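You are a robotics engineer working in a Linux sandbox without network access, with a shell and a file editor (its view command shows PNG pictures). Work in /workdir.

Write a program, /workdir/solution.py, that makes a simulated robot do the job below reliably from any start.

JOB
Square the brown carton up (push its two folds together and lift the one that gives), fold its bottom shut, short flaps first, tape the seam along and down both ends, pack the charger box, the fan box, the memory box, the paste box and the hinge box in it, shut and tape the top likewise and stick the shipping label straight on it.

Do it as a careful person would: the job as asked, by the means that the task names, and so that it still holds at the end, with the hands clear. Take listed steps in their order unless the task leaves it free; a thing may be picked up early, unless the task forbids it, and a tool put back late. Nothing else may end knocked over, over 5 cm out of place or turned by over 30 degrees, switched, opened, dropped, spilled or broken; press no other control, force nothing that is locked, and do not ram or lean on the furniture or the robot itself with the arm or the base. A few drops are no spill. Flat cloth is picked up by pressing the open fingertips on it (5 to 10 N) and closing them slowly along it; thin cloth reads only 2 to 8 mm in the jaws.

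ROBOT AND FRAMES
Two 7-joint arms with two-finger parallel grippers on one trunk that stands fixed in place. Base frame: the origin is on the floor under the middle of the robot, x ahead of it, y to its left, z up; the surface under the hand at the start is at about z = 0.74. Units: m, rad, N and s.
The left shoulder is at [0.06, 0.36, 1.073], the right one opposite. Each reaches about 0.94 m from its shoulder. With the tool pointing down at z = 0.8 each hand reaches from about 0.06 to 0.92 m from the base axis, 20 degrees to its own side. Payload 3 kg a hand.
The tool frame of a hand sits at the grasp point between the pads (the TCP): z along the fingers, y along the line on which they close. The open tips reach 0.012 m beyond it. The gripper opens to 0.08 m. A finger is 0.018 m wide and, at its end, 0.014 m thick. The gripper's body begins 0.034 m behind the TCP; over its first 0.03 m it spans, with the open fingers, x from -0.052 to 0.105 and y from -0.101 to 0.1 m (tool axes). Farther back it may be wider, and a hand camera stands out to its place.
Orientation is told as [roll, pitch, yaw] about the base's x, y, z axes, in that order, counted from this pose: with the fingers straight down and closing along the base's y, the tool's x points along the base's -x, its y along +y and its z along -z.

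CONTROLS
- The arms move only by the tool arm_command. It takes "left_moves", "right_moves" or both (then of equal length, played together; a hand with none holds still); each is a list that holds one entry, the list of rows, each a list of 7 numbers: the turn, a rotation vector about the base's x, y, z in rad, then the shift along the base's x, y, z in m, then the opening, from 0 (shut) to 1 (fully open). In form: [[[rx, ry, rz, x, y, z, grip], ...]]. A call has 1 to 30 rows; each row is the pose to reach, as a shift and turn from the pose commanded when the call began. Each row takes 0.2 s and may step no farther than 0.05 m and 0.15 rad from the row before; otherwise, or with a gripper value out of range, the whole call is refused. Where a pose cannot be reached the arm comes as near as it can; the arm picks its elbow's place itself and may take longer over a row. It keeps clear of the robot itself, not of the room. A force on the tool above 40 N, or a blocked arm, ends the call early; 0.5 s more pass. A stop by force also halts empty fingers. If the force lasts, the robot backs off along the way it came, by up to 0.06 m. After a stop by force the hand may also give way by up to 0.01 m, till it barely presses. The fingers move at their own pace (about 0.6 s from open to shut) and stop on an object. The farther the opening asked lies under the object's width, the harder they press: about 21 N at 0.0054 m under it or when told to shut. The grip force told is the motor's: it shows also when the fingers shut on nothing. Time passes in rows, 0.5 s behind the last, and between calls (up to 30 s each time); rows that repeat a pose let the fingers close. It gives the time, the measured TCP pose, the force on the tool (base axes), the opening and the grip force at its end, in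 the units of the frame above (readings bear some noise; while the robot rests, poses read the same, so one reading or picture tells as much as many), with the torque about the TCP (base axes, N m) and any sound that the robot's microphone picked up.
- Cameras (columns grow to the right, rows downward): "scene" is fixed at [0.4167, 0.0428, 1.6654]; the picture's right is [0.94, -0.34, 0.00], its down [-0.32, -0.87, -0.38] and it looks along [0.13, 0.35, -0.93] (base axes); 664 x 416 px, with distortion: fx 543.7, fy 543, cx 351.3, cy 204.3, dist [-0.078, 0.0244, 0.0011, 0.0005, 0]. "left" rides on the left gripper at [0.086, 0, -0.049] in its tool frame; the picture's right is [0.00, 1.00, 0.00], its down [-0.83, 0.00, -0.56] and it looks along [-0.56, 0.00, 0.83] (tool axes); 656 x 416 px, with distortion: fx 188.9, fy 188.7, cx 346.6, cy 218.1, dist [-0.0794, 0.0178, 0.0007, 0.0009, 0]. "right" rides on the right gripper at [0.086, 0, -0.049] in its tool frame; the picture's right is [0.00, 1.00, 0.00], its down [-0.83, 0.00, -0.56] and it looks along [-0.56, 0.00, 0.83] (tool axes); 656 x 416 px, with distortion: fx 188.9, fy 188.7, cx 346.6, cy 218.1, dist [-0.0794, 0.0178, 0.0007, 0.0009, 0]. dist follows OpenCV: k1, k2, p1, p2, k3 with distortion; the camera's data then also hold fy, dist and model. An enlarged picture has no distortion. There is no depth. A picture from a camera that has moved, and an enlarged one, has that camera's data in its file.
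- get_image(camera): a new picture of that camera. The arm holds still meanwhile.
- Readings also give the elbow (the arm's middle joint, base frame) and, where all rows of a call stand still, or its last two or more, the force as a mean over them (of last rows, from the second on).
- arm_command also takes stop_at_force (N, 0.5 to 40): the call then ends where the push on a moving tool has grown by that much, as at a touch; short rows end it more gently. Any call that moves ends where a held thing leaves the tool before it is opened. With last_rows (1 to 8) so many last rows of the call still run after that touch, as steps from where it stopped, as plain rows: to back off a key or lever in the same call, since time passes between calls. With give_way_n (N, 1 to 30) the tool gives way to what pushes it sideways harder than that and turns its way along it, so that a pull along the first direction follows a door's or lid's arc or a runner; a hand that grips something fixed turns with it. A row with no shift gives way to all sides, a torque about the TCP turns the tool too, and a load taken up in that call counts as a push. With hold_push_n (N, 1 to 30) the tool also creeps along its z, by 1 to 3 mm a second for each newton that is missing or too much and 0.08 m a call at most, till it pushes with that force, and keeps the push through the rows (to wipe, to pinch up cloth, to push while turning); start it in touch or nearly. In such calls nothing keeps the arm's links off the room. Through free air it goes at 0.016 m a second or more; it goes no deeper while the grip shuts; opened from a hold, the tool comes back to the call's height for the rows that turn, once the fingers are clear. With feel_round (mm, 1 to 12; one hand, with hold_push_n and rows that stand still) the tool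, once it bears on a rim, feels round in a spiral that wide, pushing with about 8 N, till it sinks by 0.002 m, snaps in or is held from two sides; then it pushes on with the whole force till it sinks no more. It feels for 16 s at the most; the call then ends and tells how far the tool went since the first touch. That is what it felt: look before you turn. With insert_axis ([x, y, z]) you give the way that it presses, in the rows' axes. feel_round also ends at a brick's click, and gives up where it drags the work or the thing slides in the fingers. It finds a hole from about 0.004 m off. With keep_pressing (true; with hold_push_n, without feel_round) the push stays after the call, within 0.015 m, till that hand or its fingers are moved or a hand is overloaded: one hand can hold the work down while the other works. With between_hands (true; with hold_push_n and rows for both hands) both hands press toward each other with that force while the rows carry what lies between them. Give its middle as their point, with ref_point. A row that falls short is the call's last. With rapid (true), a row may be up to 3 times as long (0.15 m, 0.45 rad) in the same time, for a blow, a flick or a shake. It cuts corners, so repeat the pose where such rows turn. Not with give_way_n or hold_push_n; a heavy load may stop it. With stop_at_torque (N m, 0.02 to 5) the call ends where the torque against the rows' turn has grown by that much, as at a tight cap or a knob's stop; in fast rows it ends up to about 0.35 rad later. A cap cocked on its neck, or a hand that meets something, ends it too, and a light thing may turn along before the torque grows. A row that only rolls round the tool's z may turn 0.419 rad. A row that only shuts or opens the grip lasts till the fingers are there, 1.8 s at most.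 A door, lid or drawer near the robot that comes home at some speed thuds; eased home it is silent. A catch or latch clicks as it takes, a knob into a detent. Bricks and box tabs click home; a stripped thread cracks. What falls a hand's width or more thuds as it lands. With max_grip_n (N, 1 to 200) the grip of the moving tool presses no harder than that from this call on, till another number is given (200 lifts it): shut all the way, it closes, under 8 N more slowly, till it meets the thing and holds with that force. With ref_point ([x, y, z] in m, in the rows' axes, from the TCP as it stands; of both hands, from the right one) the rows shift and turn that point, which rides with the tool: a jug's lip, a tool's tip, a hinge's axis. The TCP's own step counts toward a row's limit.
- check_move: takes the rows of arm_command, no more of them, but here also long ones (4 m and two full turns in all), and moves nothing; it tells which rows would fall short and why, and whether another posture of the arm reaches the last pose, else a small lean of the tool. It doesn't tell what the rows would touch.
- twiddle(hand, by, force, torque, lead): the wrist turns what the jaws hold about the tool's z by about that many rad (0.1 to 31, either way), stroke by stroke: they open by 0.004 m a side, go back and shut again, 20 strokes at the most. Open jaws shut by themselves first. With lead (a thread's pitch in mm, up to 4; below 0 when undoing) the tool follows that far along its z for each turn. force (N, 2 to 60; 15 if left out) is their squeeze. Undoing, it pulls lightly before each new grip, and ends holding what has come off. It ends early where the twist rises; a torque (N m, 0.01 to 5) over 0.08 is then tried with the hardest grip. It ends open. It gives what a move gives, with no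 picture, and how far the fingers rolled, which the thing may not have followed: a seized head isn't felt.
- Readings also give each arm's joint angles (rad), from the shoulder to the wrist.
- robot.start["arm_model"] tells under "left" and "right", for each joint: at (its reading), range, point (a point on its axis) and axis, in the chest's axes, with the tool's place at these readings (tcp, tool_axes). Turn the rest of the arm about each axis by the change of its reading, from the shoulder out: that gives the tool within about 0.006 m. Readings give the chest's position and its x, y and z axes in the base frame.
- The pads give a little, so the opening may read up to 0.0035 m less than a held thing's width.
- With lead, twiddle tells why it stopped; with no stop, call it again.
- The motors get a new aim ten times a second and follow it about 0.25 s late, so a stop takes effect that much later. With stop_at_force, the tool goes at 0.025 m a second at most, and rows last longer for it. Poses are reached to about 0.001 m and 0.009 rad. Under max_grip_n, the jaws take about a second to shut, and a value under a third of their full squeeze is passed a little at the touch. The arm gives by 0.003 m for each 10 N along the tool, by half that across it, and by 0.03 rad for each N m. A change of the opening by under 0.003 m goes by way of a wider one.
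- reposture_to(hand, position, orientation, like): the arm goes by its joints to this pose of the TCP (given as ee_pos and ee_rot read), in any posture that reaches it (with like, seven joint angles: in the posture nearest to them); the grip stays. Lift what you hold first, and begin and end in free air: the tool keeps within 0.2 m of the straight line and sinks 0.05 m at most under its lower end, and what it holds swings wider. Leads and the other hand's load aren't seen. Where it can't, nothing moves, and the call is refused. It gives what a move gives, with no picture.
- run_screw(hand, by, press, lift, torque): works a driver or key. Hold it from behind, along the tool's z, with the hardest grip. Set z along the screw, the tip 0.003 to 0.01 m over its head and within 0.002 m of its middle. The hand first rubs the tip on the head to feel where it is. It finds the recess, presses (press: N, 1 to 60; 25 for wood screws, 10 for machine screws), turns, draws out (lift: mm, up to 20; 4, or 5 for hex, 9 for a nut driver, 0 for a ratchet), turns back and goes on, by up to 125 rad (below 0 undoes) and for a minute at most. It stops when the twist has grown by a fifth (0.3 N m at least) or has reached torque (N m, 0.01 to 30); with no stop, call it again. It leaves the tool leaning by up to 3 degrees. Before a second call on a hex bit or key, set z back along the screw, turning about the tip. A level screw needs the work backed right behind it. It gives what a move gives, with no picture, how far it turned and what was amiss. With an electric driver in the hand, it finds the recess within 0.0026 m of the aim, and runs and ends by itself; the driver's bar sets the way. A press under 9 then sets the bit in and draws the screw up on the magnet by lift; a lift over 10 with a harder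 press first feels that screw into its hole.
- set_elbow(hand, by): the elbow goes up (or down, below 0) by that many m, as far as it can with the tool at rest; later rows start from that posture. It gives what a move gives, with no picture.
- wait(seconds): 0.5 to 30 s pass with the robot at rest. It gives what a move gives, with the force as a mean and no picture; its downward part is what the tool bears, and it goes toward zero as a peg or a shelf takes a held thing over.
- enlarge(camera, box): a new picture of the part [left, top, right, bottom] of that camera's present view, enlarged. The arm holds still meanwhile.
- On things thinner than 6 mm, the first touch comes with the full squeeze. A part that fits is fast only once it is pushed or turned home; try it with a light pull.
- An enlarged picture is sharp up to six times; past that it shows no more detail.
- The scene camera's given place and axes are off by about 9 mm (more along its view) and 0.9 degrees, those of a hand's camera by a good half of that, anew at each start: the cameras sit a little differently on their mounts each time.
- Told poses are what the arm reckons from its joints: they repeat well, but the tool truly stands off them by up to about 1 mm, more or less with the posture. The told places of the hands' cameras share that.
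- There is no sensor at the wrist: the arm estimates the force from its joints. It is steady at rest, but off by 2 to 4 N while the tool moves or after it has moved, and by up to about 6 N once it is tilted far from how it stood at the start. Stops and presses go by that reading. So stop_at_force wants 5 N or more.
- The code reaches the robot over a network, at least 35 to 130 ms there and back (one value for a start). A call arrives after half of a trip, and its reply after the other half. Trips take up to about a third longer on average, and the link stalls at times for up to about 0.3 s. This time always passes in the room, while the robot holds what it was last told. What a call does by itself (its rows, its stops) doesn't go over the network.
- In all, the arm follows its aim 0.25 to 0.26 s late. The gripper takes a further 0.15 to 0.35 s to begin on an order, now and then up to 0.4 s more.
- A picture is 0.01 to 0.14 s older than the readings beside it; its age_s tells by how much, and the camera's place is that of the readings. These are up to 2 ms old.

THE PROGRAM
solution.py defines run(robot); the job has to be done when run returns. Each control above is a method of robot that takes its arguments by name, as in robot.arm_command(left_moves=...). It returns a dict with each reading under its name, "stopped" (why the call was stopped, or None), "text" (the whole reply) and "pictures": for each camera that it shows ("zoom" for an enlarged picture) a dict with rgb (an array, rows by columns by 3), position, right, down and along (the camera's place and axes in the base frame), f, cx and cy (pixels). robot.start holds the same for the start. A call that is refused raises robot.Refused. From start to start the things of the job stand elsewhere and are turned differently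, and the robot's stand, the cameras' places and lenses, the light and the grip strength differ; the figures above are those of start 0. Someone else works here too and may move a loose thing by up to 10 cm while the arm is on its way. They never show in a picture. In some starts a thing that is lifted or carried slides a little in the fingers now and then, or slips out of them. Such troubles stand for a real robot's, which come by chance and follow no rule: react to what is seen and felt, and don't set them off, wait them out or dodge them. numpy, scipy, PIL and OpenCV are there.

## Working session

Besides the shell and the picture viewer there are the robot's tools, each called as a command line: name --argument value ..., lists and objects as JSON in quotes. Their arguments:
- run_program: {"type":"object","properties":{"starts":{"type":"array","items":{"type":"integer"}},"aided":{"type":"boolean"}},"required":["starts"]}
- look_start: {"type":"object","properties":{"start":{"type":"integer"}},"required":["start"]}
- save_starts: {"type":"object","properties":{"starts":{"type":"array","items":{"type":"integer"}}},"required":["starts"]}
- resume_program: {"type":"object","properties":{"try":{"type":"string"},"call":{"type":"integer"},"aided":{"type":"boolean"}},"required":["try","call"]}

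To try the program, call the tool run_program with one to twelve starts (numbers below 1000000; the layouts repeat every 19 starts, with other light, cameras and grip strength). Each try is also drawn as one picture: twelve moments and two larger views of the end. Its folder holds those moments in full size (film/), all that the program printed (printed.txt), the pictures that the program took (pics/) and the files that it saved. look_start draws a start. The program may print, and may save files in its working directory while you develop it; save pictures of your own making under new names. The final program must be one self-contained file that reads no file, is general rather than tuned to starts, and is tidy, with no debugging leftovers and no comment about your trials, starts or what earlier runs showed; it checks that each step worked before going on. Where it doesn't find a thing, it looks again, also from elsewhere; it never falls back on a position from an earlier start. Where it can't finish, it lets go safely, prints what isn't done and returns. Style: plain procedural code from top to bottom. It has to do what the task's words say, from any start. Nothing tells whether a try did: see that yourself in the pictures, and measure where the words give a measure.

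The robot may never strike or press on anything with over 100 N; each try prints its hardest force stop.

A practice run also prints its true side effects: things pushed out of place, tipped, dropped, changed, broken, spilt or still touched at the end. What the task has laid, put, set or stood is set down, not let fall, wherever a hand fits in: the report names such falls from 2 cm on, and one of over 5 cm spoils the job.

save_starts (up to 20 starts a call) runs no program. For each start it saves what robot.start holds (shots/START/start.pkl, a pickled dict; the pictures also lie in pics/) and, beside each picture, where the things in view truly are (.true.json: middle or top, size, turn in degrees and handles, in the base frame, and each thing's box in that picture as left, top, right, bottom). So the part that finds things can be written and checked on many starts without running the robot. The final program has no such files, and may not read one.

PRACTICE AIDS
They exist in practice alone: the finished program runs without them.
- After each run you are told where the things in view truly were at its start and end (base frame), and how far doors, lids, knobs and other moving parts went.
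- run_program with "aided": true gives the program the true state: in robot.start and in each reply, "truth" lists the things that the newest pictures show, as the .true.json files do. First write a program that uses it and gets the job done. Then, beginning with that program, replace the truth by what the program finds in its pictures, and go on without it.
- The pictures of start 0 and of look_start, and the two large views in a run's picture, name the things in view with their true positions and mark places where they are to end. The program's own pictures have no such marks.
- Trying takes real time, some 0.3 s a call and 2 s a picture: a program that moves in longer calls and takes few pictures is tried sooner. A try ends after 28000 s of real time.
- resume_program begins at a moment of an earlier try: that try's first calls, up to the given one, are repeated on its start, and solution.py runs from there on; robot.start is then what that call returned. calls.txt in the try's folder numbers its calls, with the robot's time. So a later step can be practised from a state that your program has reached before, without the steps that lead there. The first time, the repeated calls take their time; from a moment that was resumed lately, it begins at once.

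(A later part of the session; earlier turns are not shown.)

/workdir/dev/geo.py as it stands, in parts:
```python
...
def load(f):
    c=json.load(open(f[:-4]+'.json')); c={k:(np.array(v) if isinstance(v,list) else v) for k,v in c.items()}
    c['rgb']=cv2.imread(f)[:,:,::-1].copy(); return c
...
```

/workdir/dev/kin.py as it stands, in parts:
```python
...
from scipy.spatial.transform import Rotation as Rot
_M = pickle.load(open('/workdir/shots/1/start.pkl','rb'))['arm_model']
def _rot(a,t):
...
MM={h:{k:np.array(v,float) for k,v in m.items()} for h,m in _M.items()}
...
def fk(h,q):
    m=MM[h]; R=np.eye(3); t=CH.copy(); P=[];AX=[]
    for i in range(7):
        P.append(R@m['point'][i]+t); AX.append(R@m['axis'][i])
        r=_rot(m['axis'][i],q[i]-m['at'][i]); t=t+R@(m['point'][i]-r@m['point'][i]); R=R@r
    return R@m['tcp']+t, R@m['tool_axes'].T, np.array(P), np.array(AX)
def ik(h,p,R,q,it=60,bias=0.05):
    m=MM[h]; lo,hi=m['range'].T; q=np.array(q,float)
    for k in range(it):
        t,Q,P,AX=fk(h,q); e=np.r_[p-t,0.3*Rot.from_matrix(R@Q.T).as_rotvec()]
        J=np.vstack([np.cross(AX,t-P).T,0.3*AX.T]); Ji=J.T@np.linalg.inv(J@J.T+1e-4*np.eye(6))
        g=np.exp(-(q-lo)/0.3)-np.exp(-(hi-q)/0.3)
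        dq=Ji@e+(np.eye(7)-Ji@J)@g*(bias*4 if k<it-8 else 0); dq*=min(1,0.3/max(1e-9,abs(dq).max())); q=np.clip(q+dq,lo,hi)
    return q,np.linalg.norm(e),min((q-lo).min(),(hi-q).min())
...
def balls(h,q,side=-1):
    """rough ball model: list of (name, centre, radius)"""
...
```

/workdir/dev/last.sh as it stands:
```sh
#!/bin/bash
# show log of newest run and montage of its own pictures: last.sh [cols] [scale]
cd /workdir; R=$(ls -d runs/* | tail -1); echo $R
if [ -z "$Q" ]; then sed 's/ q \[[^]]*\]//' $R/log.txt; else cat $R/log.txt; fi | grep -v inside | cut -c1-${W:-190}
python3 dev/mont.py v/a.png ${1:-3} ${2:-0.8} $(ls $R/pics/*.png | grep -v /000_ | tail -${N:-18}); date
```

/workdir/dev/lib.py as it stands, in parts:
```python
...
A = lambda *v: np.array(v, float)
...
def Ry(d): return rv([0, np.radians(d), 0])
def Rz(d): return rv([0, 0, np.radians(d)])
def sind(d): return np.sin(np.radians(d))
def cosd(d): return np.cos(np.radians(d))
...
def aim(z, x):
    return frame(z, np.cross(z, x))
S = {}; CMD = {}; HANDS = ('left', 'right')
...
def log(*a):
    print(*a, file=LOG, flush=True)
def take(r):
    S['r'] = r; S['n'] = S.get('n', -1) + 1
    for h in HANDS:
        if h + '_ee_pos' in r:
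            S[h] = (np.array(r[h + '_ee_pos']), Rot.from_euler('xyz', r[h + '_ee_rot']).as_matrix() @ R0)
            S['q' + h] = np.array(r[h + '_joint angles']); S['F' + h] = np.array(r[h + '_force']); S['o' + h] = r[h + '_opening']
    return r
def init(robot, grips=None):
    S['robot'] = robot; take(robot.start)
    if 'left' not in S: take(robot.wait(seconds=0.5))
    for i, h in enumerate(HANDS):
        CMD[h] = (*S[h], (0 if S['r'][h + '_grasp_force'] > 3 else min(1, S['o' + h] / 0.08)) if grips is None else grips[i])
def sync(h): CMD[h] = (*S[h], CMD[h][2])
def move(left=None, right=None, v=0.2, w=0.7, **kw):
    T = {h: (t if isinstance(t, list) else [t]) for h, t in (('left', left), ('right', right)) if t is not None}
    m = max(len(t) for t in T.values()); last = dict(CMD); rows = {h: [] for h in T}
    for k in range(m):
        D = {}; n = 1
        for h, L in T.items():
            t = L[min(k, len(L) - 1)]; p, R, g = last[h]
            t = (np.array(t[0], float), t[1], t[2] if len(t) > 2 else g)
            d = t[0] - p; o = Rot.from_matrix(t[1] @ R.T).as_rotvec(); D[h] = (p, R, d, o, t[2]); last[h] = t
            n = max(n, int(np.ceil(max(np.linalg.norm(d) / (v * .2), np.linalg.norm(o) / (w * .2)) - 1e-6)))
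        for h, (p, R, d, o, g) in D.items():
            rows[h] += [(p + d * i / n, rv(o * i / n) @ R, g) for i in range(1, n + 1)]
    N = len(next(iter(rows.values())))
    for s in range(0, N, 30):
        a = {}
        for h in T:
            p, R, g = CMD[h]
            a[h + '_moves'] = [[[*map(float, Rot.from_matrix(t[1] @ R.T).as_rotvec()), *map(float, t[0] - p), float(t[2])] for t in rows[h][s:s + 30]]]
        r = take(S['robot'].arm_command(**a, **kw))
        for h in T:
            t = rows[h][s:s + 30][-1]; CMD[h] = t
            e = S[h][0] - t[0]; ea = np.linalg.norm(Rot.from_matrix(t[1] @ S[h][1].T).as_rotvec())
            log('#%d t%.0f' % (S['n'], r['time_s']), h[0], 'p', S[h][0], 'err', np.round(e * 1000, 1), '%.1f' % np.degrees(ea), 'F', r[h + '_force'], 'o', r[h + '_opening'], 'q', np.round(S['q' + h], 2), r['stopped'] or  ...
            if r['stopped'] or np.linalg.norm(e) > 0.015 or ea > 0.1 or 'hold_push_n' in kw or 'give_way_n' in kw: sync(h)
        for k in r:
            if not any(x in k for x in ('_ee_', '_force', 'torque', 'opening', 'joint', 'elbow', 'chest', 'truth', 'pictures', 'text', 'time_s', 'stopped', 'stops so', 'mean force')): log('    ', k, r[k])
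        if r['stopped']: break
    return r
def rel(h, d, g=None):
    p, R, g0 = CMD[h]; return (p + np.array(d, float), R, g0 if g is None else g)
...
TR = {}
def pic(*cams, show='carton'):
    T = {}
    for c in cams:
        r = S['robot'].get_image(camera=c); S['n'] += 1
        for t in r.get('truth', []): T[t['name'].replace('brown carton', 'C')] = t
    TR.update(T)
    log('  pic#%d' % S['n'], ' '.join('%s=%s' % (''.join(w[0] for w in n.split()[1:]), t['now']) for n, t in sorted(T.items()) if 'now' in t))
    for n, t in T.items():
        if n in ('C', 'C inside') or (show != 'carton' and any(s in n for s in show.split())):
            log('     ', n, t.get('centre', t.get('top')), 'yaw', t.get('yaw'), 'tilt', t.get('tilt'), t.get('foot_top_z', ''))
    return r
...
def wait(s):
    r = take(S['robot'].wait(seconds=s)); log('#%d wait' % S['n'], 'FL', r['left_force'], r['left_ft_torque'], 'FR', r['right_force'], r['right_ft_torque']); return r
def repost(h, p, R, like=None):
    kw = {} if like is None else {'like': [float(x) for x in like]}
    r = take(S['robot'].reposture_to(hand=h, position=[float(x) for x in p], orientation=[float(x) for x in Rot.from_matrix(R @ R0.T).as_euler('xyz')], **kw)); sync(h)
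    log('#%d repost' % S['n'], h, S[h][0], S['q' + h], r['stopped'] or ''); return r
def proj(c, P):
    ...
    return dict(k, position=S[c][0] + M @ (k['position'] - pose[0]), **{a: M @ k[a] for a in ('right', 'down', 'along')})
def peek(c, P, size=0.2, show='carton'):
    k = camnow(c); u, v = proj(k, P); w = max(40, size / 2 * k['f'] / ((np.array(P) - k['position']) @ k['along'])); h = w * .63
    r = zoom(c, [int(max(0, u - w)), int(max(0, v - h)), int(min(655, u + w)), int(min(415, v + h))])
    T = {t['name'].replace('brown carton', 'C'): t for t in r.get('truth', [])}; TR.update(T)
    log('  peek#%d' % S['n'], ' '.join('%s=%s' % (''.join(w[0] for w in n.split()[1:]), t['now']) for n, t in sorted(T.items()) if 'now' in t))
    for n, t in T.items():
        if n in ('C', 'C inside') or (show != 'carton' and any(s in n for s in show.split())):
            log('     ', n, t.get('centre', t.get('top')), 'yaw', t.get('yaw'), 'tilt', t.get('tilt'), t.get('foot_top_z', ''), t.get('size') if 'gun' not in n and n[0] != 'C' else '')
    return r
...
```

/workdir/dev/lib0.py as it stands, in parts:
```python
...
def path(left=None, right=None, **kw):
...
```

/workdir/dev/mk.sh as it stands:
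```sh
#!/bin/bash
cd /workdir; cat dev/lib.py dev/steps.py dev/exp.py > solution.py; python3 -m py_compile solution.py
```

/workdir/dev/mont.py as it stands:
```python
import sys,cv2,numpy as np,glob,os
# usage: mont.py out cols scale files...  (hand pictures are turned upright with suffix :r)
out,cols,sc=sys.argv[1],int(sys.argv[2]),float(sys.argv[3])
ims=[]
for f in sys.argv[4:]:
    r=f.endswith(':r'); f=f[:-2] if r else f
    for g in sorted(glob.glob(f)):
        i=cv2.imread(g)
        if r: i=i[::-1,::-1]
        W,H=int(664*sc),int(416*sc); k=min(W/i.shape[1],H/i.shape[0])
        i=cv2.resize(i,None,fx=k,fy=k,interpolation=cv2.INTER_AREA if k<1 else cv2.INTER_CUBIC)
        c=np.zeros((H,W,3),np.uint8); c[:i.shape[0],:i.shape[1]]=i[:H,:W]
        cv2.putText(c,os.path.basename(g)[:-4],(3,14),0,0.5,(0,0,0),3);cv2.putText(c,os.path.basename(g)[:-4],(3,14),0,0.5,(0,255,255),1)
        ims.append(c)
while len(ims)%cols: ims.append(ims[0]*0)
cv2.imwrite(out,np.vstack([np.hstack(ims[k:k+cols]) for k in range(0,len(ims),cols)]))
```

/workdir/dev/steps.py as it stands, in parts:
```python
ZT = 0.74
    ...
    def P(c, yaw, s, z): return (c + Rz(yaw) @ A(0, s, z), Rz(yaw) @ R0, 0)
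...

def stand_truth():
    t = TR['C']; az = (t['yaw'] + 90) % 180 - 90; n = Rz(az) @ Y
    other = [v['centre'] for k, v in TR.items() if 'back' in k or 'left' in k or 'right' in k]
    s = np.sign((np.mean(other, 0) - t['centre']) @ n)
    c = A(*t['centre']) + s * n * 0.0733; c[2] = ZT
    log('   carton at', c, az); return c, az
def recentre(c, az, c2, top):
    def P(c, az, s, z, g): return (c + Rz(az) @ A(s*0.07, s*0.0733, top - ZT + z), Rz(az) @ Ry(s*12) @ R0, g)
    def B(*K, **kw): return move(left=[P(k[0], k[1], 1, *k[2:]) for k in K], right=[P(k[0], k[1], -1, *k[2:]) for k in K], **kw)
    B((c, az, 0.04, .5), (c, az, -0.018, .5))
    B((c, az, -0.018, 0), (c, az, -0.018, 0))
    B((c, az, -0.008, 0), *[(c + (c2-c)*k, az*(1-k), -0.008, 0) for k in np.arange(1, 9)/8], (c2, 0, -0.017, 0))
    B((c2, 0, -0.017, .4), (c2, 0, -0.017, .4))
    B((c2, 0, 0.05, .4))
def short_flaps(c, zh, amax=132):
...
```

View /workdir/v/a.png

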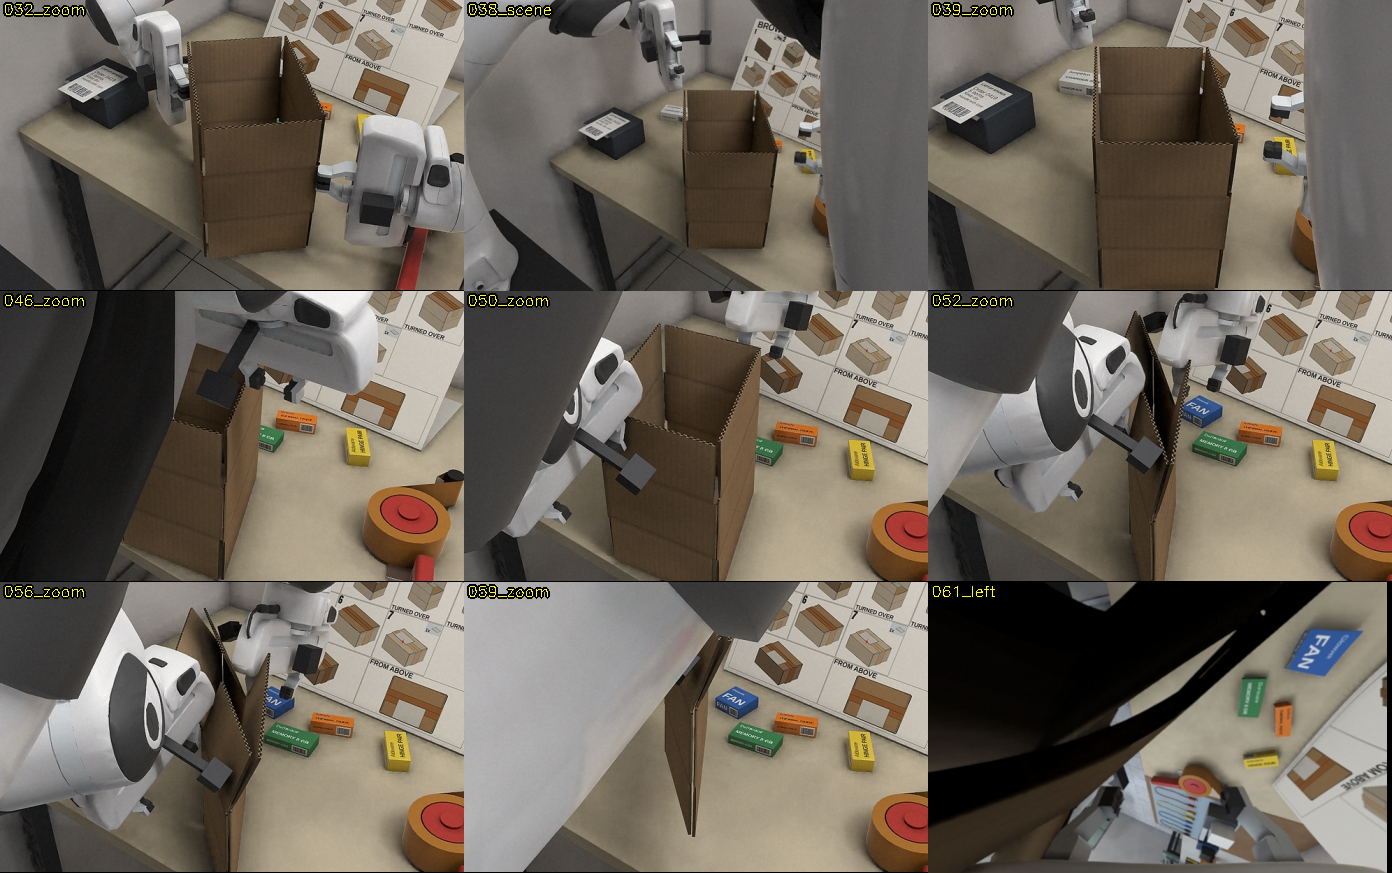

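```bash
cd /workdir && python3 - <<'E'
import sys; sys.path.insert(0,'dev')
import numpy as np
from kin import *
np.set_printoptions(precision=3,suppress=True)
for h,q in (('left',[0.94,0.82,-1.29,2.05,1.52,2.55,2.07]),('left',[1.05,0.28,-0.68,2.02,0.28,1.11,0.22]),('left',[-0.28,0.62,0.15,2.1,1.,1.74,1.98]),('left',[-0.27,0.67,0.16,2.,1.01,1.75,2.03]),('right',[2.41,0.84,-1.63,2.4,0.96,0.88,0.15]),('left',[-0.246, -0.468, 0.028, 2.763, 0.017, 0.848, -0.232])):
    B=balls(h,q); print(h,fk(h,q)[0],[ (n,p) for n,p,r in B if n=='elbow'][1], 'maxy',max((p[1]+r,n) for n,p,r in B))
print(MM['left']['range'])
E
```

```text
left [0.512 0.22  1.048] ('elbow', array([0.269, 0.208, 1.272])) maxy (np.float64(0.48903231239328987), 'flange')
left [0.559 0.131 0.968] ('elbow', array([0.179, 0.257, 1.359])) maxy (np.float64(0.42), 'upper')
left [0.484 0.224 0.889] ('elbow', array([0.304, 0.417, 1.283])) maxy (np.float64(0.5293531706375869), 'elbow')
left [0.514 0.219 0.89 ] ('elbow', array([0.314, 0.417, 1.27 ])) maxy (np.float64(0.5288614498265183), 'elbow')
right [ 0.42  -0.014  0.966] ('elbow', array([-0.058, -0.144,  1.288])) maxy (np.float64(0.08795915170717705), 'hand')
left [0.413 0.438 0.992] ('elbow', array([-0.006,  0.341,  1.392])) maxy (np.float64(0.5404908400559749), 'hand')
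[[-2.862  2.862]
 [-1.728  1.728]
 [-2.862  2.862]
 [ 0.105  3.037]
 [-2.862  2.862]
 [-0.576  3.124]
 [-3.648  2.077]]
```

```bash
cd /workdir && cat > dev/fitik.py <<'E'
import sys,re; sys.path.insert(0,'dev')
import numpy as np
from kin import *
np.set_printoptions(precision=2,suppress=True)
def seq(f,h):
    out=[]
    for l in open(f):
        m=re.match(r'#(\d+) t\d+ (\w) .* q \[([^\]]*)\]',l)
        if m and m[2]==h[0]: out.append((int(m[1]),np.array(m[3].split(),float)))
    return out
def follow(h,q0,q1,bias):
    p0,R0=fk(h,q0)[:2]; p1,R1=fk(h,q1)[:2]; o=Rot.from_matrix(R1@R0.T).as_rotvec(); n=int(max(np.linalg.norm(p1-p0)/.04,np.linalg.norm(o)/.14))+1; q=q0
    for i in range(1,n+1): q=ik(h,p0+(p1-p0)*i/n,Rot.from_rotvec(o*i/n).as_matrix()@R0,q,it=9,bias=bias)[0]
    return q
for f in ('runs/010_start13/log.txt','runs/011_start13/log.txt'):
  for h in ('left','right'):
    s=seq(f,h)
    for (a,q0),(b,q1) in zip(s,s[1:]):
        if abs(q1-q0).max()>0.25:
            q=follow(h,q0,q1,0); e=lambda q:[p for n,p,r in balls(h,q) if n=='elbow'][1]
            print(h[0],b,q1,q-q1,'elbow',e(q1),'err',e(q)-e(q1))
E
python3 dev/fitik.py
```

```text
l 2 [ 0.18  0.35  0.11  2.62 -0.22  0.18  0.86] [-0.01  0.    0.01 -0.   -0.02  0.    0.01] elbow [0.24 0.32 1.34] err [ 0.  0. -0.]
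l 4 [ 0.08  0.36  0.12  2.67 -0.37  0.11  0.56] [-0.  0.  0. -0. -0.  0.  0.] elbow [0.25 0.34 1.34] err [ 0.  0. -0.]
l 5 [-0.1  -0.06  0.39  2.74  0.04  0.45  0.26] [-0.07 -0.    0.07 -0.    0.01  0.   -0.01] elbow [0.12 0.33 1.39] err [-0. -0. -0.]
l 7 [-0.19 -0.13  0.35  2.84  0.44  0.43  1.33] [-0.01 -0.    0.01 -0.    0.    0.   -0.  ] elbow [0.1  0.34 1.4 ] err [-0. -0. -0.]
l 8 [-0.2   0.33  0.36  2.77  0.5   0.04  1.22] [-0.    0.    0.    0.   -0.01 -0.    0.  ] elbow [0.24 0.37 1.35] err [ 0.  0. -0.]
l 13 [-0.33 -0.05  0.65  2.79  0.87  0.44  1.08] [-0.12 -0.    0.12 -0.    0.01  0.01 -0.01] elbow [0.12 0.33 1.39] err [-0. -0. -0.]
l 16 [-0.39 -0.1   0.39  2.68  1.32  1.19  0.6 ] [-0.02 -0.    0.02 -0.    0.    0.   -0.  ] elbow [0.11 0.35 1.4 ] err [ 0. -0. -0.]
l 18 [-0.37  0.41  0.25  2.21  1.01  1.78  2.07] [-0.06  0.01  0.06  0.   -0.01 -0.02  0.01] elbow [0.25 0.41 1.33] err [-0.    0.01 -0.  ]
r 4 [ 0.71  0.53  0.03  2.27 -0.06  0.34  0.8 ] [-0.    0.    0.   -0.   -0.01  0.    0.  ] elbow [ 0.23 -0.21  1.3 ] err [ 0. -0. -0.]
r 5 [ 0.7   0.24  0.06  2.32 -0.03  0.58  0.78] [-0.  0.  0. -0. -0.  0.  0.] elbow [ 0.18 -0.26  1.36] err [ 0. -0. -0.]
r 7 [ 0.67  0.07 -0.03  2.64  0.42  0.36  1.83] [ 0.02  0.   -0.02 -0.    0.    0.   -0.  ] elbow [ 0.14 -0.3   1.38] err [-0.  0. -0.]
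r 8 [0.54 0.43 0.17 2.53 0.75 0.1  1.51] [ 0.02 -0.   -0.01 -0.    0.02  0.   -0.02] elbow [ 0.23 -0.24  1.33] err [-0.  0.  0.]
r 13 [ 0.59 -0.11 -0.03  2.7   0.61  0.45  1.6 ] [-0.  0.  0. -0.  0.  0. -0.] elbow [ 0.1  -0.34  1.4 ] err [-0.  0. -0.]
r 16 [ 0.55  0.02 -0.25  2.63  1.58  1.    0.56] [ 0.02  0.   -0.02 -0.    0.    0.    0.  ] elbow [ 0.14 -0.33  1.39] err [-0.  0. -0.]
r 18 [ 0.43  0.37 -0.3   2.28  1.35  1.8   2.03] [-0.01 -0.    0.02  0.   -0.   -0.    0.  ] elbow [ 0.24 -0.3   1.34] err [ 0. -0.  0.]
l 2 [ 0.94  0.82 -1.29  2.05  1.52  2.55  2.07] [-1.11 -0.5   1.32  0.04 -0.4  -0.61  0.01] elbow [0.27 0.21 1.27] err [-0.03  0.18  0.08]
l 8 [ 0.69  0.52 -0.88  1.92  1.1   2.22  1.79] [ 0.27  0.35 -0.42 -0.03  0.2   0.31 -0.13] elbow [0.26 0.28 1.32] err [ 0.02 -0.08 -0.06]
l 9 [ 1.05  0.28 -0.68  2.02  0.28  1.11  0.22] [ 0.02  0.   -0.02 -0.    0.01  0.   -0.  ] elbow [0.18 0.26 1.36] err [-0. -0. -0.]
l 12 [ 0.35  0.55 -0.04  1.38  0.13  1.55 -1.28] [ 0.3   0.04 -0.41 -0.01  0.2   0.03 -0.12] elbow [0.28 0.28 1.3 ] err [-0.01 -0.04 -0.01]
l 15 [ 0.37  0.46 -0.01  1.82  0.14  1.21 -1.28] [ 0.01  0.   -0.01 -0.    0.    0.   -0.  ] elbow [0.26 0.28 1.32] err [-0. -0. -0.]
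r 2 [ 1.24  0.42 -1.16  2.38  1.5   2.05  2.08] [-0.79 -0.23  0.84  0.01 -0.15 -0.28 -0.  ] elbow [ 0.18 -0.23  1.35] err [ 0.01 -0.09  0.02]
r 9 [ 2.41  0.84 -1.63  2.4   0.96  0.88  0.15] [ 0. -0.  0.  0. -0. -0.  0.] elbow [-0.06 -0.14  1.29] err [ 0. -0.  0.]
r 12 [ 2.69  0.69 -1.6   2.22  0.51  0.84 -0.76] [-0.    0.   -0.   -0.    0.01  0.   -0.  ] elbow [-0.08 -0.2   1.32] err [-0.  0. -0.]
r 13 [ 2.52  0.73 -1.34  2.27  0.62  0.66 -0.78] [-0.   -0.01  0.    0.   -0.02 -0.01  0.01] elbow [-0.08 -0.16  1.3 ] err [ 0. -0.  0.]
r 15 [ 2.26  0.78 -1.2   2.17  0.65  0.6  -0.87] [-0. -0.  0.  0. -0. -0.  0.] elbow [-0.04 -0.12  1.28] err [ 0. -0.  0.]
r 21 [ 2.45  0.68 -1.47  2.15  0.53  0.78 -0.85] [-0.   -0.01  0.    0.   -0.01 -0.    0.01] elbow [-0.05 -0.17  1.31] err [ 0. -0.  0.]
```

```bash
cd /workdir && cat > dev/dry.py <<'E'
"""kinematic dry run: Fake(q_left,q_right,off) stands in for robot; prints calls with small joint margins or clearances"""
import sys,re,inspect; sys.path.insert(0,'/workdir/dev')
import numpy as np
from kin import *
from kin import _M
R0=np.diag([-1.,1,-1])
def boxd(P,lo,hi): return np.linalg.norm(np.maximum(np.maximum(np.array(lo)-P,P-np.array(hi)),0),axis=1)
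class Fake:
    class Refused(Exception): pass
    dry=True
    def __init__(s,ql,qr,off=(0,0),verbose=False,lim=0.12,clr=0.015):
        s.q={'left':np.array(ql,float),'right':np.array(qr,float)}; s.cmd={h:fk(h,s.q[h])[:2] for h in s.q}; s.g={h:1. for h in s.q}
        s.t=0; s.n=0; s.off=np.r_[off,0]; s.verbose=verbose; s.lim=lim; s.clr=clr; s.skip=set(); s.start=s.reply(); s.start['arm_model']=_M
    def reply(s):
        r={'stopped':None,'time_s':s.t,'text':'','pictures':{}}
        for h in s.q:
            p,R=s.cmd[h]; r.update({h+'_ee_pos':list(p),h+'_ee_rot':list(Rot.from_matrix(R@R0.T).as_euler('xyz')),h+'_joint angles':list(s.q[h]),h+'_force':[0,0,0],h+'_ft_torque':[0,0,0],h+'_opening':s.g[h]*.08,h+'_grasp_force':0})
        return r
    def check(s,W):
        B={h:balls(h,s.q[h]) for h in s.q}; P={h:np.array([b[1] for b in B[h]]) for h in B}; r={h:np.array([b[2] for b in B[h]]) for h in B}
        def put(k,v,n):
            if k not in W or v<W[k][0]: W[k]=(v,n)
        for h in B:
            lo,hi=MM[h]['range'].T; m=np.minimum(s.q[h]-lo,hi-s.q[h]); put(h[0]+' joint',m.min(),'q%d'%(m.argmin()+1))
            Q=P[h]-s.off; L=Q.copy(); L[:,0]-=np.clip(Q[:,2]-.74,0,.27)*.45
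            for k,d in (('wall',0.528-Q[:,1]),('table',boxd(Q,(.35,-1,0),(1.05,.54,.74))),('leaflet',boxd(L,(.8,-.07,.74),(.9,.35,1.005))),('feeder',boxd(Q,(.37,.335,.74),(.65,.53,.815))),
                        ('gun',np.minimum(boxd(Q,(.53,-.21,.74),(.71,-.09,.798)),boxd(Q,(.4,-.22,.74),(.53,-.17,.785)))),('equip',boxd(Q,(.65,-.8,.74),(1.05,-.3,.86))),('items',boxd(Q,(.6,-.08,.74),(.8,.5,.77)))):
                if k not in s.skip: d=d-r[h]; put(h[0]+' '+k,d.min(),B[h][d.argmin()][0])
            own=[i for i,b in enumerate(B[h]) if b[0] in('hand','cam')]; oth=[i for i,b in enumerate(B[h]) if b[0] in('upper','fore')]
            D=np.linalg.norm(P[h][own][:,None]-P[h][oth],axis=2)-r[h][own][:,None]-r[h][oth]; put(h[0]+' self',D.min(),'')
        D=np.linalg.norm(P['left'][:,None]-P['right'],axis=2)-r['left'][:,None]-r['right']; i,j=np.unravel_index(D.argmin(),D.shape); put('arms',D.min(),B['left'][i][0]+'/'+B['right'][j][0])
    def report(s,W,what=''):
        bad=['%s %.3f %s'%(k,v,n) for k,(v,n) in W.items() if v<(s.lim if 'joint' in k else s.clr)]
        st=[f for f in inspect.stack() if 'solution' in f.filename and f.function not in('move','B','<lambda>','grip','repost','run','both')] or [f for f in inspect.stack() if f.function=='run']
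        if bad or s.verbose: print('#%d %s:%d'%(s.n,st[0].function,st[0].lineno) if st else s.n,what,'; '.join(bad),*((np.round(s.q['left'],1),np.round(s.q['right'],1)) if s.verbose else ()))
    def arm_command(s,left_moves=None,right_moves=None,**kw):
        s.n+=1; M={h:np.array(m[0]) for h,m in (('left',left_moves),('right',right_moves)) if m}; base=dict(s.cmd); W={}; msg=''
        for h,m in M.items():
            d=np.diff(np.vstack([np.zeros(6),m[:,:6]]),axis=0); Rs=Rot.from_rotvec(np.vstack([np.zeros(3),m[:,:3]]))
            if len(m)>30 or np.linalg.norm(d[:,3:],axis=1).max()>.05 or (Rs[1:]*Rs[:-1].inv()).magnitude().max()>.15 or m[:,6].min()<0 or m[:,6].max()>1: raise s.Refused('rows')
        for i in range(len(next(iter(M.values())))):
            for h,m in M.items():
                p=base[h][0]+m[i,3:6]; R=Rot.from_rotvec(m[i,:3]).as_matrix()@base[h][1]; s.g[h]=m[i,6]
                s.q[h],e,_=ik(h,p,R,s.q[h],it=4,bias=0); s.cmd[h]=(p,R)
                if e>0.004: msg='SHORT %s row %d by %.3f'%(h,i+1,e)
            s.check(W); s.t+=.2
        s.t+=.7; s.report(W,msg); return s.reply()
    def reposture_to(s,hand,position,orientation,like=None):
        s.n+=1; R=Rot.from_euler('xyz',orientation).as_matrix()@R0; p=np.array(position); q0=s.q[hand]
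        q,e,_=ik(hand,p,R,q0 if like is None else like,it=60,bias=0); W={}
        for k in np.linspace(0,1,12): s.q[hand]=q0+(q-q0)*k; s.check(W)
        s.cmd[hand]=(p,R); s.t+=3; s.report(W,'repost'+(' FAILS' if e>.003 else '')); return s.reply()
    def wait(s,seconds): s.n+=1; s.t+=seconds; return s.reply()
def lastq(run,call):
    q={}
    for l in open('/workdir/runs/%s/log.txt'%run):
        m=re.match(r'#(\d+) (?:t\d+|repost) (\w).* q \[([^\]]*)\]',l)
        if m and int(m[1])<=call: q[m[2]]=np.array(m[3].split(),float)
    return q['l'],q['r']
E
python3 - <<'E'
import re
s=open('/workdir/dev/lib.py').read()
s=s.replace("""        if r['stopped']: break
    return r
def rel""","""        if any('out of reach' in k for k in r) or (r['stopped'] and 'stop_at_force' not in kw): raise RuntimeError('move failed')
        if r['stopped']: break
    return r
def rel""")
s=s.replace("'stops so', 'mean force'","'stops so', 'mean force', 'hardest press'")
s=s.replace("def pic(*cams, show='carton'):\n","def dry(): return getattr(S['robot'], 'dry', None) is True\ndef pic(*cams, show='carton'):\n    if dry(): S['n'] += len(cams); return\n")
s=s.replace("def peek(c, P, size=0.2, show='carton'):\n","def peek(c, P, size=0.2, show='carton'):\n    if dry(): return\n")
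s=s.replace("h, S[h][0], S['q' + h], r['stopped']","h, S[h][0], 'q', np.round(S['q' + h], 2), r['stopped']")
s=s.replace("def init(robot, grips=None):\n    S['robot'] = robot; take(robot.start)","def init(robot, grips=None, n=0):\n    S['robot'] = robot; take(robot.start); S['n'] = n")
open('/workdir/dev/lib.py','w').write(s)
s=open('/workdir/dev/steps.py').read()
s=s.replace("def stand_truth():\n","def stand_truth(c, az):\n    if dry(): return c, az\n    TR.clear(); peek('scene', c + 0.13*Z, 0.6)\n")
open('/workdir/dev/steps.py','w').write(s)
E
cat > dev/d.sh <<'E'
#!/bin/bash
# build and dry-run: d.sh RUN CALL [verbose]
cd /workdir; dev/mk.sh; cd /tmp; python3 - "$@" <<'P'
import sys; sys.path[:0]=['/workdir','/workdir/dev']; sys.dont_write_bytecode=True
import dry, solution, pickle
a=sys.argv[1:]
if a[0].isdigit(): s=pickle.load(open('/workdir/shots/%s/start.pkl'%a[0],'rb')); q=s['left_joint angles'],s['right_joint angles']
else: q=dry.lastq(a[0],int(a[1]))
f=dry.Fake(*q,verbose=len(a)>2); solution.run(f); print('dry ok',f.n,'calls',round(f.t),'s')
P
E
chmod +x dev/d.sh
cat > dev/exp.py <<'E'
def run(robot):
    init(robot, (0.05, 0.05), 25)
    move(left=rel('left', (0.03, -0.003, 0)), right=rel('right', (0, -0.03, 0)))
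    up = lambda h: (CMD[h][0] + 0.2*Z, Ry(-60) @ CMD[h][1])
    move(left=up('left'), right=up('right'))
    move(left=(A(0.48, 0.2, 1.06), Rz(30) @ R0, .5), right=(A(0.45, -0.06, 1.06), Rz(30) @ R0, .5))
    c, az = stand_truth(A(0.46, 0.08, ZT), 44); c2 = A(0.49, 0.06, ZT)
    recentre(c, az, c2, 0.983)
    c, az = stand_truth(c2, 0); assert abs(az) < 4
    short_flaps(c, 0.9035)
E
dev/d.sh 010_start13 25 v
```

```text
#1 run:199  l joint 0.048 q7; l wall -0.002 elbow; l feeder 0.010 hand; r gun 0.002 hand [-0.3  0.7  0.2  2.   1.   1.8  2. ] [ 0.4  0.5 -0.3  2.3  1.4  1.8  1.9]
#2 run:201  l wall 0.003 elbow [-0.3 -0.   0.2  2.2  1.1  1.6  1.4] [ 0.5 -0.3 -0.3  2.5  1.2  1.3  1.5]
#3 run:202   [-0.1 -0.3  0.5  2.4  0.2  1.   0.8] [ 0.7 -0.2 -0.1  2.3 -0.   1.   0.1]
#4 recentre:182   [-0.1 -0.1  0.5  2.5  0.3  0.9  0.9] [ 0.8  0.  -0.1  2.4  0.   0.5 -0.1]
#5 recentre:183   [-0.1 -0.1  0.5  2.5  0.3  0.9  0.9] [ 0.8  0.  -0.1  2.4  0.   0.5 -0.1]
#6 recentre:184   [-0.1  0.3  0.5  2.  -0.   1.1  0.4] [ 0.8 -0.   0.   2.5 -0.3  0.6  1. ]
#7 recentre:185   [-0.1  0.3  0.5  2.  -0.   1.1  0.4] [ 0.8 -0.   0.   2.5 -0.3  0.6  1. ]
#8 recentre:186   [-0.1  0.2  0.5  1.9  0.   1.2  0.4] [ 0.8 -0.2  0.   2.4 -0.2  0.8  0.9]
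#9 short_flaps:193   [ 0.   0.8  0.7  1.1 -0.3  1.7 -1. ] [ 1.  -0.2  0.1  2.5 -0.4  0.8 -0.2]
#10 short_flaps:193   [ 0.   0.9  0.6  1.2 -0.3  1.5 -1. ] [ 1.   0.   0.1  2.5 -0.6  0.5  0. ]
#11 short_flaps:194   [-0.1  0.7  0.7  1.7 -0.3  1.2 -0.9] [ 0.9  0.2  0.   2.4 -0.7  0.5 -0.1]
#13 short_flaps:195   [-0.1  0.7  0.7  1.7 -0.3  1.2 -0.9] [ 0.9  0.2 -0.   2.4 -0.8  0.4  0. ]
#15 short_flaps:196   [-0.1  0.6  0.7  1.5 -0.2  1.5 -0.9] [ 0.9 -0.1  0.1  2.4 -0.5  0.7 -0.3]
dry ok 16 calls 27 s
```

resume_program --try "010_start13" --call 25 --aided true

```text
start 13: the program ran to its end; ended at 77 s after 24 calls; force stops 0; side effects: none; picture: runs/012_start13/film.png
truly, at the start (base frame, m): brown carton middle [0.477, 0.163, 0.742], turned -69.0 degrees; charger box middle [0.714, 0.407, 0.755], turned -72.0 degrees; brown carton inside top [0.44, 0.149, 0.818], turned -69.0 degrees; fan box middle [0.739, 0.224, 0.751], turned -98.0 degrees; memory box middle [0.667, 0.14, 0.749], turned -83.0 degrees; paste box middle [0.739, 0.104, 0.752], turned -70.0 degrees; hinge box middle [0.735, -0.013, 0.752], turned 29.0 degrees; shipping label middle [0.48, 0.459, 0.815], turned -92.0 degrees; label feeder middle [0.506, 0.458, 0.777], turned -92.0 degrees; brown carton left top flap middle [0.538, 0.225, 0.748], turned to 0.0 degrees (shut 90.0, open 0.0); brown carton left wall middle [0.464, 0.196, 0.748], turned to 2.0 degrees (shut 90.0, open 0.0); brown carton back top flap middle [0.609, 0.054, 0.751], turned to 0.0 degrees (shut 90.0, open 0.0); brown carton front top flap middle [0.555, 0.194, 0.742], turned to 0.0 degrees (shut 90.0, open 0.0); brown carton left bottom flap middle [0.389, 0.167, 0.748], turned to 0.0 degrees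 (shut 90.0, open 0.0); brown carton back wall middle [0.531, 0.024, 0.751], turned to 178.0 degrees (shut 90.0, open 0.0); red tape gun middle [0.552, -0.161, 0.769], turned 10.0 degrees
truly, at the end (base frame, m): brown carton middle [0.494, 0.14, 0.861], turned -179.0 degrees; brown carton inside top [0.495, 0.063, 0.901], turned -179.0 degrees; fan box middle [0.739, 0.224, 0.751], turned -98.0 degrees; memory box middle [0.667, 0.14, 0.749], turned -83.0 degrees; paste box middle [0.739, 0.104, 0.752], turned -70.0 degrees; hinge box middle [0.735, -0.013, 0.752], turned 29.0 degrees; shipping label middle [0.48, 0.459, 0.815], turned -92.0 degrees; brown carton left bottom flap middle [0.57, 0.065, 0.918], turned to 67.6 degrees (shut 90.0, open 0.0); brown carton right bottom flap middle [0.417, 0.061, 0.917], turned to 68.3 degrees (shut 90.0, open 0.0); brown carton front bottom flap middle [0.494, 0.139, 0.945], turned to 1.0 degrees (shut 90.0, open 0.0); brown carton left wall middle [0.605, 0.064, 0.861], turned to 88.5 degrees (shut 90.0, open 0.0); brown carton right wall middle [0.382, 0.062, 0.861], turned to 88.5 degrees (shut 90.0, open 0.0); brown carton back bottom flap middle [0.492, -0.013, 0.945], turned to 0.4 degrees (shut 90.0, open 0.0); brown carton back wall middle [0.492, -0.014, 0.861], turned to 91.5 degrees (shut 90.0, open 0.0); brown carton left top flap middle [0.605, 0.064, 0.782], turned to 0.0 degrees (shut 90.0, open 0.0); brown carton right top flap middle [0.382, 0.062, 0.782], turned to -0.0 degrees (shut 90.0, open 0.0)
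truly, parts that move: brown carton left top flap turns from 90 (shut) to 0 (open) degrees: 0 at the start, 0 to 0 on the way, 0 at the end; brown carton left wall turns from 90 (shut) to 0 (open) degrees: 2 at the start, 2 to 89.6 on the way, 88.5 at the end; brown carton back top flap turns from 90 (shut) to 0 (open) degrees: 0 at the start, 0 to 1 on the way, 0.8 at the end; brown carton front top flap turns from 90 (shut) to 0 (open) degrees: 0 at the start, 0 to 1 on the way, 1 at the end; brown carton left bottom flap turns from 90 (shut) to 0 (open) degrees: 0 at the start, 0 to 126.3 on the way, 67.6 at the end; brown carton back wall turns from 90 (shut) to 0 (open) degrees: 178 at the start, 90.4 to 178 on the way, 91.5 at the end; brown carton right wall turns from 90 (shut) to 0 (open) degrees: 89.6 at the start, 85 to 89.6 on the way, 88.5 at the end; brown carton right bottom flap turns from 90 (shut) to 0 (open) degrees: 0 at the start, 0 to 127.7 on the way, 68.3 at the end
```

```bash
cd /workdir && N=6 dev/last.sh 3 0.7
```

```text
runs/012_start13
#26 t47 l p [0.5135 0.2218 0.8891] err [ 0.   0.1 -0.1] 0.1 F [0.8, -0.2, 1.4] o 0.004 
#26 t47 r p [ 0.4271 -0.0998  0.8889] err [-0.5 -0.7  0.2] 0.2 F [-0.4, 1.8, 1.6] o 0.004 
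#27 t50 l p [0.5134 0.2214 1.089 ] err [-0.1 -0.3 -0.2] 0.3 F [1.9, -1.7, 0.1] o 0.004 
#27 t50 r p [ 0.4287 -0.0988  1.0884] err [ 1.1  0.3 -0.3] 0.3 F [1.1, 0.8, 0.3] o 0.004 
#28 t55 l p [0.48   0.1999 1.0605] err [ 0.  -0.1  0.5] 0.3 F [1.7, 0.2, 0.5] o 0.04 
#28 t55 r p [ 0.4501 -0.0607  1.0596] err [ 0.1 -0.7 -0.4] 0.5 F [0.6, -0.8, -0.8] o 0.04 
  peek#30 bbf=0.0 bw=93.7 fbf=0.1 ftf=0.0 lbf=0.0 ltf=0.0 lw=86.3 rbf=0.0 rtf=-0.0 rw=86.3
      C [0.427, 0.137, 0.861] yaw -141.0 tilt 90 [0.816, 0.907] 
   carton at [0.4731 0.08   0.74  ] 39.0
#31 t57 l p [0.4817 0.1806 0.9653] err [ 0.3 -0.5  0.3] 0.2 F [-0.5, -1.6, -1.9] o 0.04 
#31 t57 r p [ 0.4649 -0.0214  0.965 ] err [ 0.  -0.4  0. ] 0.3 F [0.1, 1.6, 1.2] o 0.04 
#32 t58 l p [0.4813 0.1818 0.965 ] err [-0.1  0.7  0. ] 0.6 F [-1.7, 0.2, -1.1] o 0.0031 
#32 t58 r p [ 0.4661 -0.0229  0.9646] err [ 1.2 -1.9 -0.4] 0.8 F [1.1, -2.6, 0.3] o 0.0031 
#33 t61 l p [0.5604 0.1349 0.9659] err [ 0.4  1.6 -0.1] 0.7 F [0.7, 2.0, -1.4] o 0.0031 
#33 t61 r p [ 0.42   -0.0159  0.9652] err [ 0.  -2.6 -0.8] 0.6 F [-0.8, -1.6, -1.2] o 0.0031 
#34 t62 l p [0.5596 0.133  0.9657] err [-0.4 -0.3 -0.3] 0.3 F [1.0, -1.4, -0.3] o 0.0321 
#34 t62 r p [ 0.42   -0.0136  0.9649] err [ 0.  -0.3 -1.1] 0.1 F [-0.3, 0.5, -1.2] o 0.0321 
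#35 t63 l p [0.5593 0.1337 1.0334] err [-0.7  0.4  0.4] 0.2 F [1.2, -0.6, -0.4] o 0.0321 
#35 t63 r p [ 0.4199 -0.0137  1.0325] err [-0.1 -0.4 -0.5] 0.1 F [0.5, 0.7, -0.7] o 0.0321 
  peek#36 bbf=0.4 btf=0.8 bw=95.0 fbf=1.0 ftf=0.9 lbf=0.0 lw=85.0 rbf=0.0 rw=85.0
      C [0.492, 0.138, 0.861] yaw 180.0 tilt 90 [0.816, 0.907] 
   carton at [0.492  0.0647 0.74  ] 0.0
#37 t66 l p [0.6709 0.0653 1.0225] err [-0.4  0.6  0.1] 0.2 F [0.0, -2.3, -0.2] o 0.08 
#37 t66 r p [0.3129 0.0642 1.0223] err [ 0.2 -0.5 -0.1] 0.2 F [-0.2, 2.6, 0.6] o 0.08 
#38 t68 l p [0.6713 0.0642 0.9332] err [ 0.  -0.5  0.8] 0.1 F [-0.7, -0.9, -0.1] o 0.08 
#38 t68 r p [0.3126 0.0646 0.9325] err [-0.1 -0.1  0.1] 0.3 F [-0.1, 1.3, 1.4] o 0.08 
  peek#39 bbf=0.4 bw=95.0 fbf=1.0 lbf=0.0 ltf=0.0 lw=85.0 rbf=0.0 rtf=-0.0 rw=85.0
      C [0.492, 0.138, 0.861] yaw 180.0 tilt 90 [0.816, 0.907] 
#40 t71 l p [0.5979 0.0648 0.9056] err [0.5 0.1 2. ] 0.3 F [1.7, -0.6, 1.2] o 0.0798 
#40 t71 r p [0.386  0.0645 0.9051] err [-0.6 -0.2  1.5] 0.4 F [-1.7, 3.4, 6.1] o 0.08 
  peek#41 bbf=0.4 bw=91.1 fbf=1.0 ftf=0.9 lbf=87.4 ltf=0.0 lw=88.9 rbf=86.0 rtf=-0.0 rw=88.9
      C [0.494, 0.14, 0.861] yaw -180.0 tilt 90 [0.816, 0.907] 
#42 wait FL [1.6, -0.3, 1.0] [0.12, 0.22, 0.14] FR [-1.6, 1.7, 6.1] [-0.34, -0.17, 0.23]
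#43 t73 l p [0.6017 0.0648 0.8698] err [-0.1  0.1  0.6] 0.3 F [-1.6, -0.6, 2.2] o 0.08 
#43 t73 r p [0.3832 0.064  0.8701] err [ 1.  -0.7  0.9] 0.4 F [0.5, 0.9, 3.7] o 0.08 
  peek#44 bbf=0.4 bw=91.2 fbf=1.0 ftf=1.0 lbf=126.3 ltf=0.0 lw=88.8 rbf=126.9 rtf=-0.0 rw=88.8
      C [0.494, 0.14, 0.861] yaw -179.0 tilt 90 [0.816, 0.907] 
#45 wait FL [-1.5, -0.3, 1.6] [0.11, 0.19, 0.09] FR [1.8, 1.3, 2.9] [-0.02, -0.21, 0.17]
#46 t76 l p [0.6017 0.0653 1.0089] err [-0.1  0.6 -0.3] 0.1 F [0.7, -1.3, -1.7] o 0.08 
#46 t76 r p [0.3827 0.0638 1.0085] err [ 0.5 -0.9 -0.7] 0.2 F [0.5, 2.6, -0.5] o 0.08 
  peek#47 bbf=0.4 bw=91.5 fbf=1.0 lbf=67.6 ltf=0.0 lw=88.5 rbf=68.3 rtf=-0.0 rw=88.5
      C [0.494, 0.14, 0.861] yaw -179.0 tilt 90 [0.816, 0.907] 
#48 wait FL [0.3, -1.4, -1.2] [0.18, 0.17, -0.07] FR [-0.3, 2.3, -0.1] [-0.47, -0.23, 0.18]
  pic#49 bbf=0.4 bw=91.5 fbf=1.0 lbf=67.6 ltf=0.0 lw=88.5 rbf=68.3 rw=88.5
      C [0.494, 0.14, 0.861] yaw -179.0 tilt 90 [0.816, 0.907]
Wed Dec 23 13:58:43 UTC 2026
```

View /workdir/v/a.png

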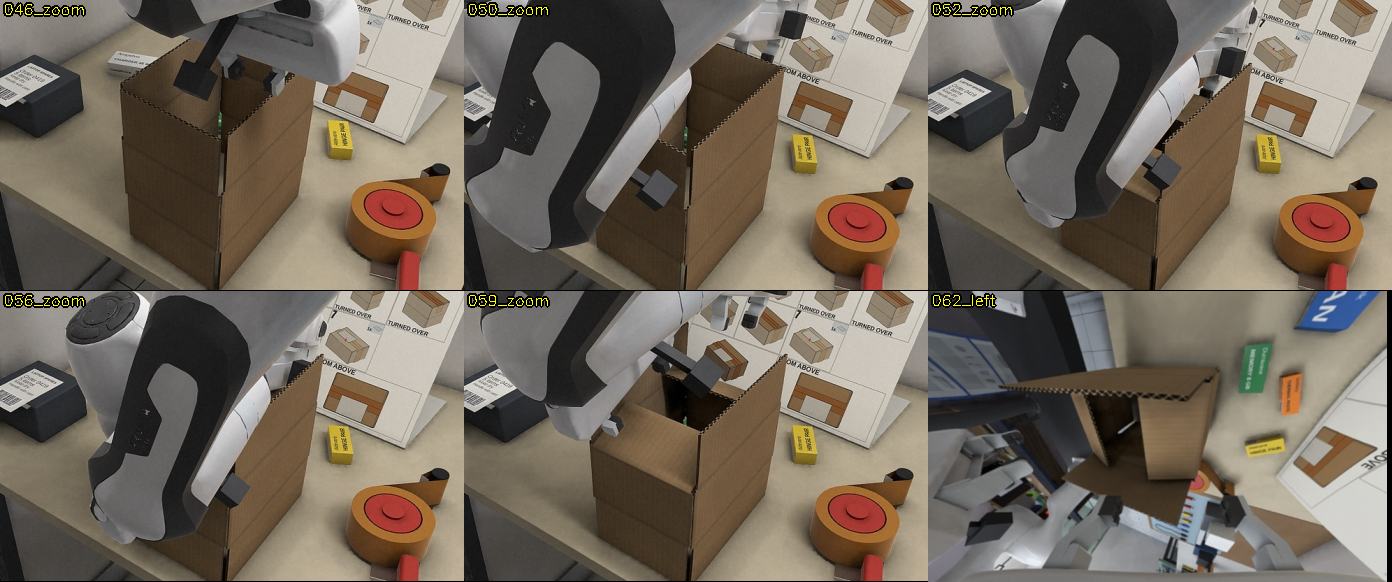

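```bash
cd /workdir && python3 - <<'E'
s=open('/workdir/dev/steps.py').read()
s=s.replace("0.0733","0.0768").replace("0.1065","0.11")
s+='''
def long_flaps(c, zh, amax=90):
    def P(s, a, r=0.05, dz=0):
        R = aim(A(0, -s*sind(25), -cosd(25)), s*Y)
        u = r*sind(a) - 0.0135*cosd(a); w = r*cosd(a) + 0.0135*sind(a)
        return (A(c[0], c[1] + s*(0.075 - u), zh + w + dz) - 0.003*R[:,2], R, 0.7)
    def B(*K, **kw): return move(left=[P(1, *k) for k in K], right=[P(-1, *k) for k in K], **kw)
    B((-20, .05, 0.09)); B((-20,))
    B(*[(a,) for a in range(-10, 31, 5)]); peek('scene', c+0.15*Z, 0.5)
    B(*[(a,) for a in range(40, amax+1, 5)]); peek('scene', c+0.15*Z, 0.5); wait(0.5)
    B((amax+4,), (amax+8,)); peek('scene', c+0.15*Z, 0.5); wait(0.5)
    B((amax, .05, 0.14)); peek('scene', c+0.15*Z, 0.5); wait(0.5); pic('left')
'''
open('/workdir/dev/steps.py','w').write(s)
E
cat > dev/exp.py <<'E'
def run(robot):
    init(robot, (1, 1), 49)
    c, az = stand_truth(A(0.49, 0.06, ZT), 0); zh = 0.9035
    def P(s, a, r=0.036, dz=0):
        R = aim(A(-s*sind(20), 0, -cosd(20)), s*Y); inw = A(-s*cosd(20), 0, sind(20))
        u = r*sind(a) - 0.0115*cosd(a); w = r*cosd(a) + 0.0115*sind(a)
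        return (A(c[0] + s*(0.11 - u), c[1], zh + w + dz) - 0.047*inw - 0.005*R[:,2], R, 1)
    def B(*K, **kw): return move(left=[P(1, *k) for k in K], right=[P(-1, *k) for k in K], **kw)
    B((90, .036, .03), *[(a,) for a in range(90, 151, 10)]); peek('scene', c+0.15*Z, 0.6); wait(3)
    B((130,), (90, .036, .1)); peek('scene', c+0.15*Z, 0.6)
    move(left=(A(0.6, 0.2, 1.06), CMD['left'][1]), right=(A(0.39, -0.08, 1.06), CMD['right'][1]))
    long_flaps(c, 0.907)
E
dev/d.sh 012_start13 49 v
```

```text
#1 run:217   [-0.   0.8  0.6  1.6 -0.3  1.2 -0.9] [ 0.9  0.2  0.   2.4 -0.8  0.4  0.1]
#3 run:218   [-0.1  0.6  0.7  1.5 -0.2  1.5 -0.9] [ 0.9 -0.1  0.1  2.4 -0.5  0.7 -0.2]
#4 run:219   [-0.4  0.3  0.7  1.7 -0.1  1.5 -1.2] [ 0.8 -0.5 -0.   2.6 -0.4  0.7 -0.5]
#5 long_flaps:204   [-0.5 -0.3  0.7  2.4  0.8  1.  -1.8] [ 1.1 -0.1 -0.5  2.3  0.5  0.7 -1.3]
#6 long_flaps:204   [-0.5 -0.1  0.8  2.5  0.8  0.7 -1.9] [ 1.1  0.1 -0.5  2.4  0.8  0.6 -1.6]
#7 long_flaps:205   [-0.4 -0.1  0.9  2.5  0.8  0.7 -1.7] [ 1.2  0.1 -0.5  2.3  0.8  0.6 -1.5]
#8 long_flaps:206   [-0.4  0.1  0.9  2.5  0.7  0.5 -1.6] [ 1.2  0.3 -0.4  2.2  0.9  0.6 -1.6]
#10 long_flaps:207   [-0.4  0.1  0.9  2.5  0.6  0.4 -1.6] [ 1.2  0.3 -0.4  2.2  0.9  0.5 -1.6]
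#12 long_flaps:208   [-0.4 -0.3  0.9  2.3  0.8  0.9 -1.6] [ 1.2  0.  -0.5  2.2  0.5  0.7 -1.2]
dry ok 13 calls 21 s
```

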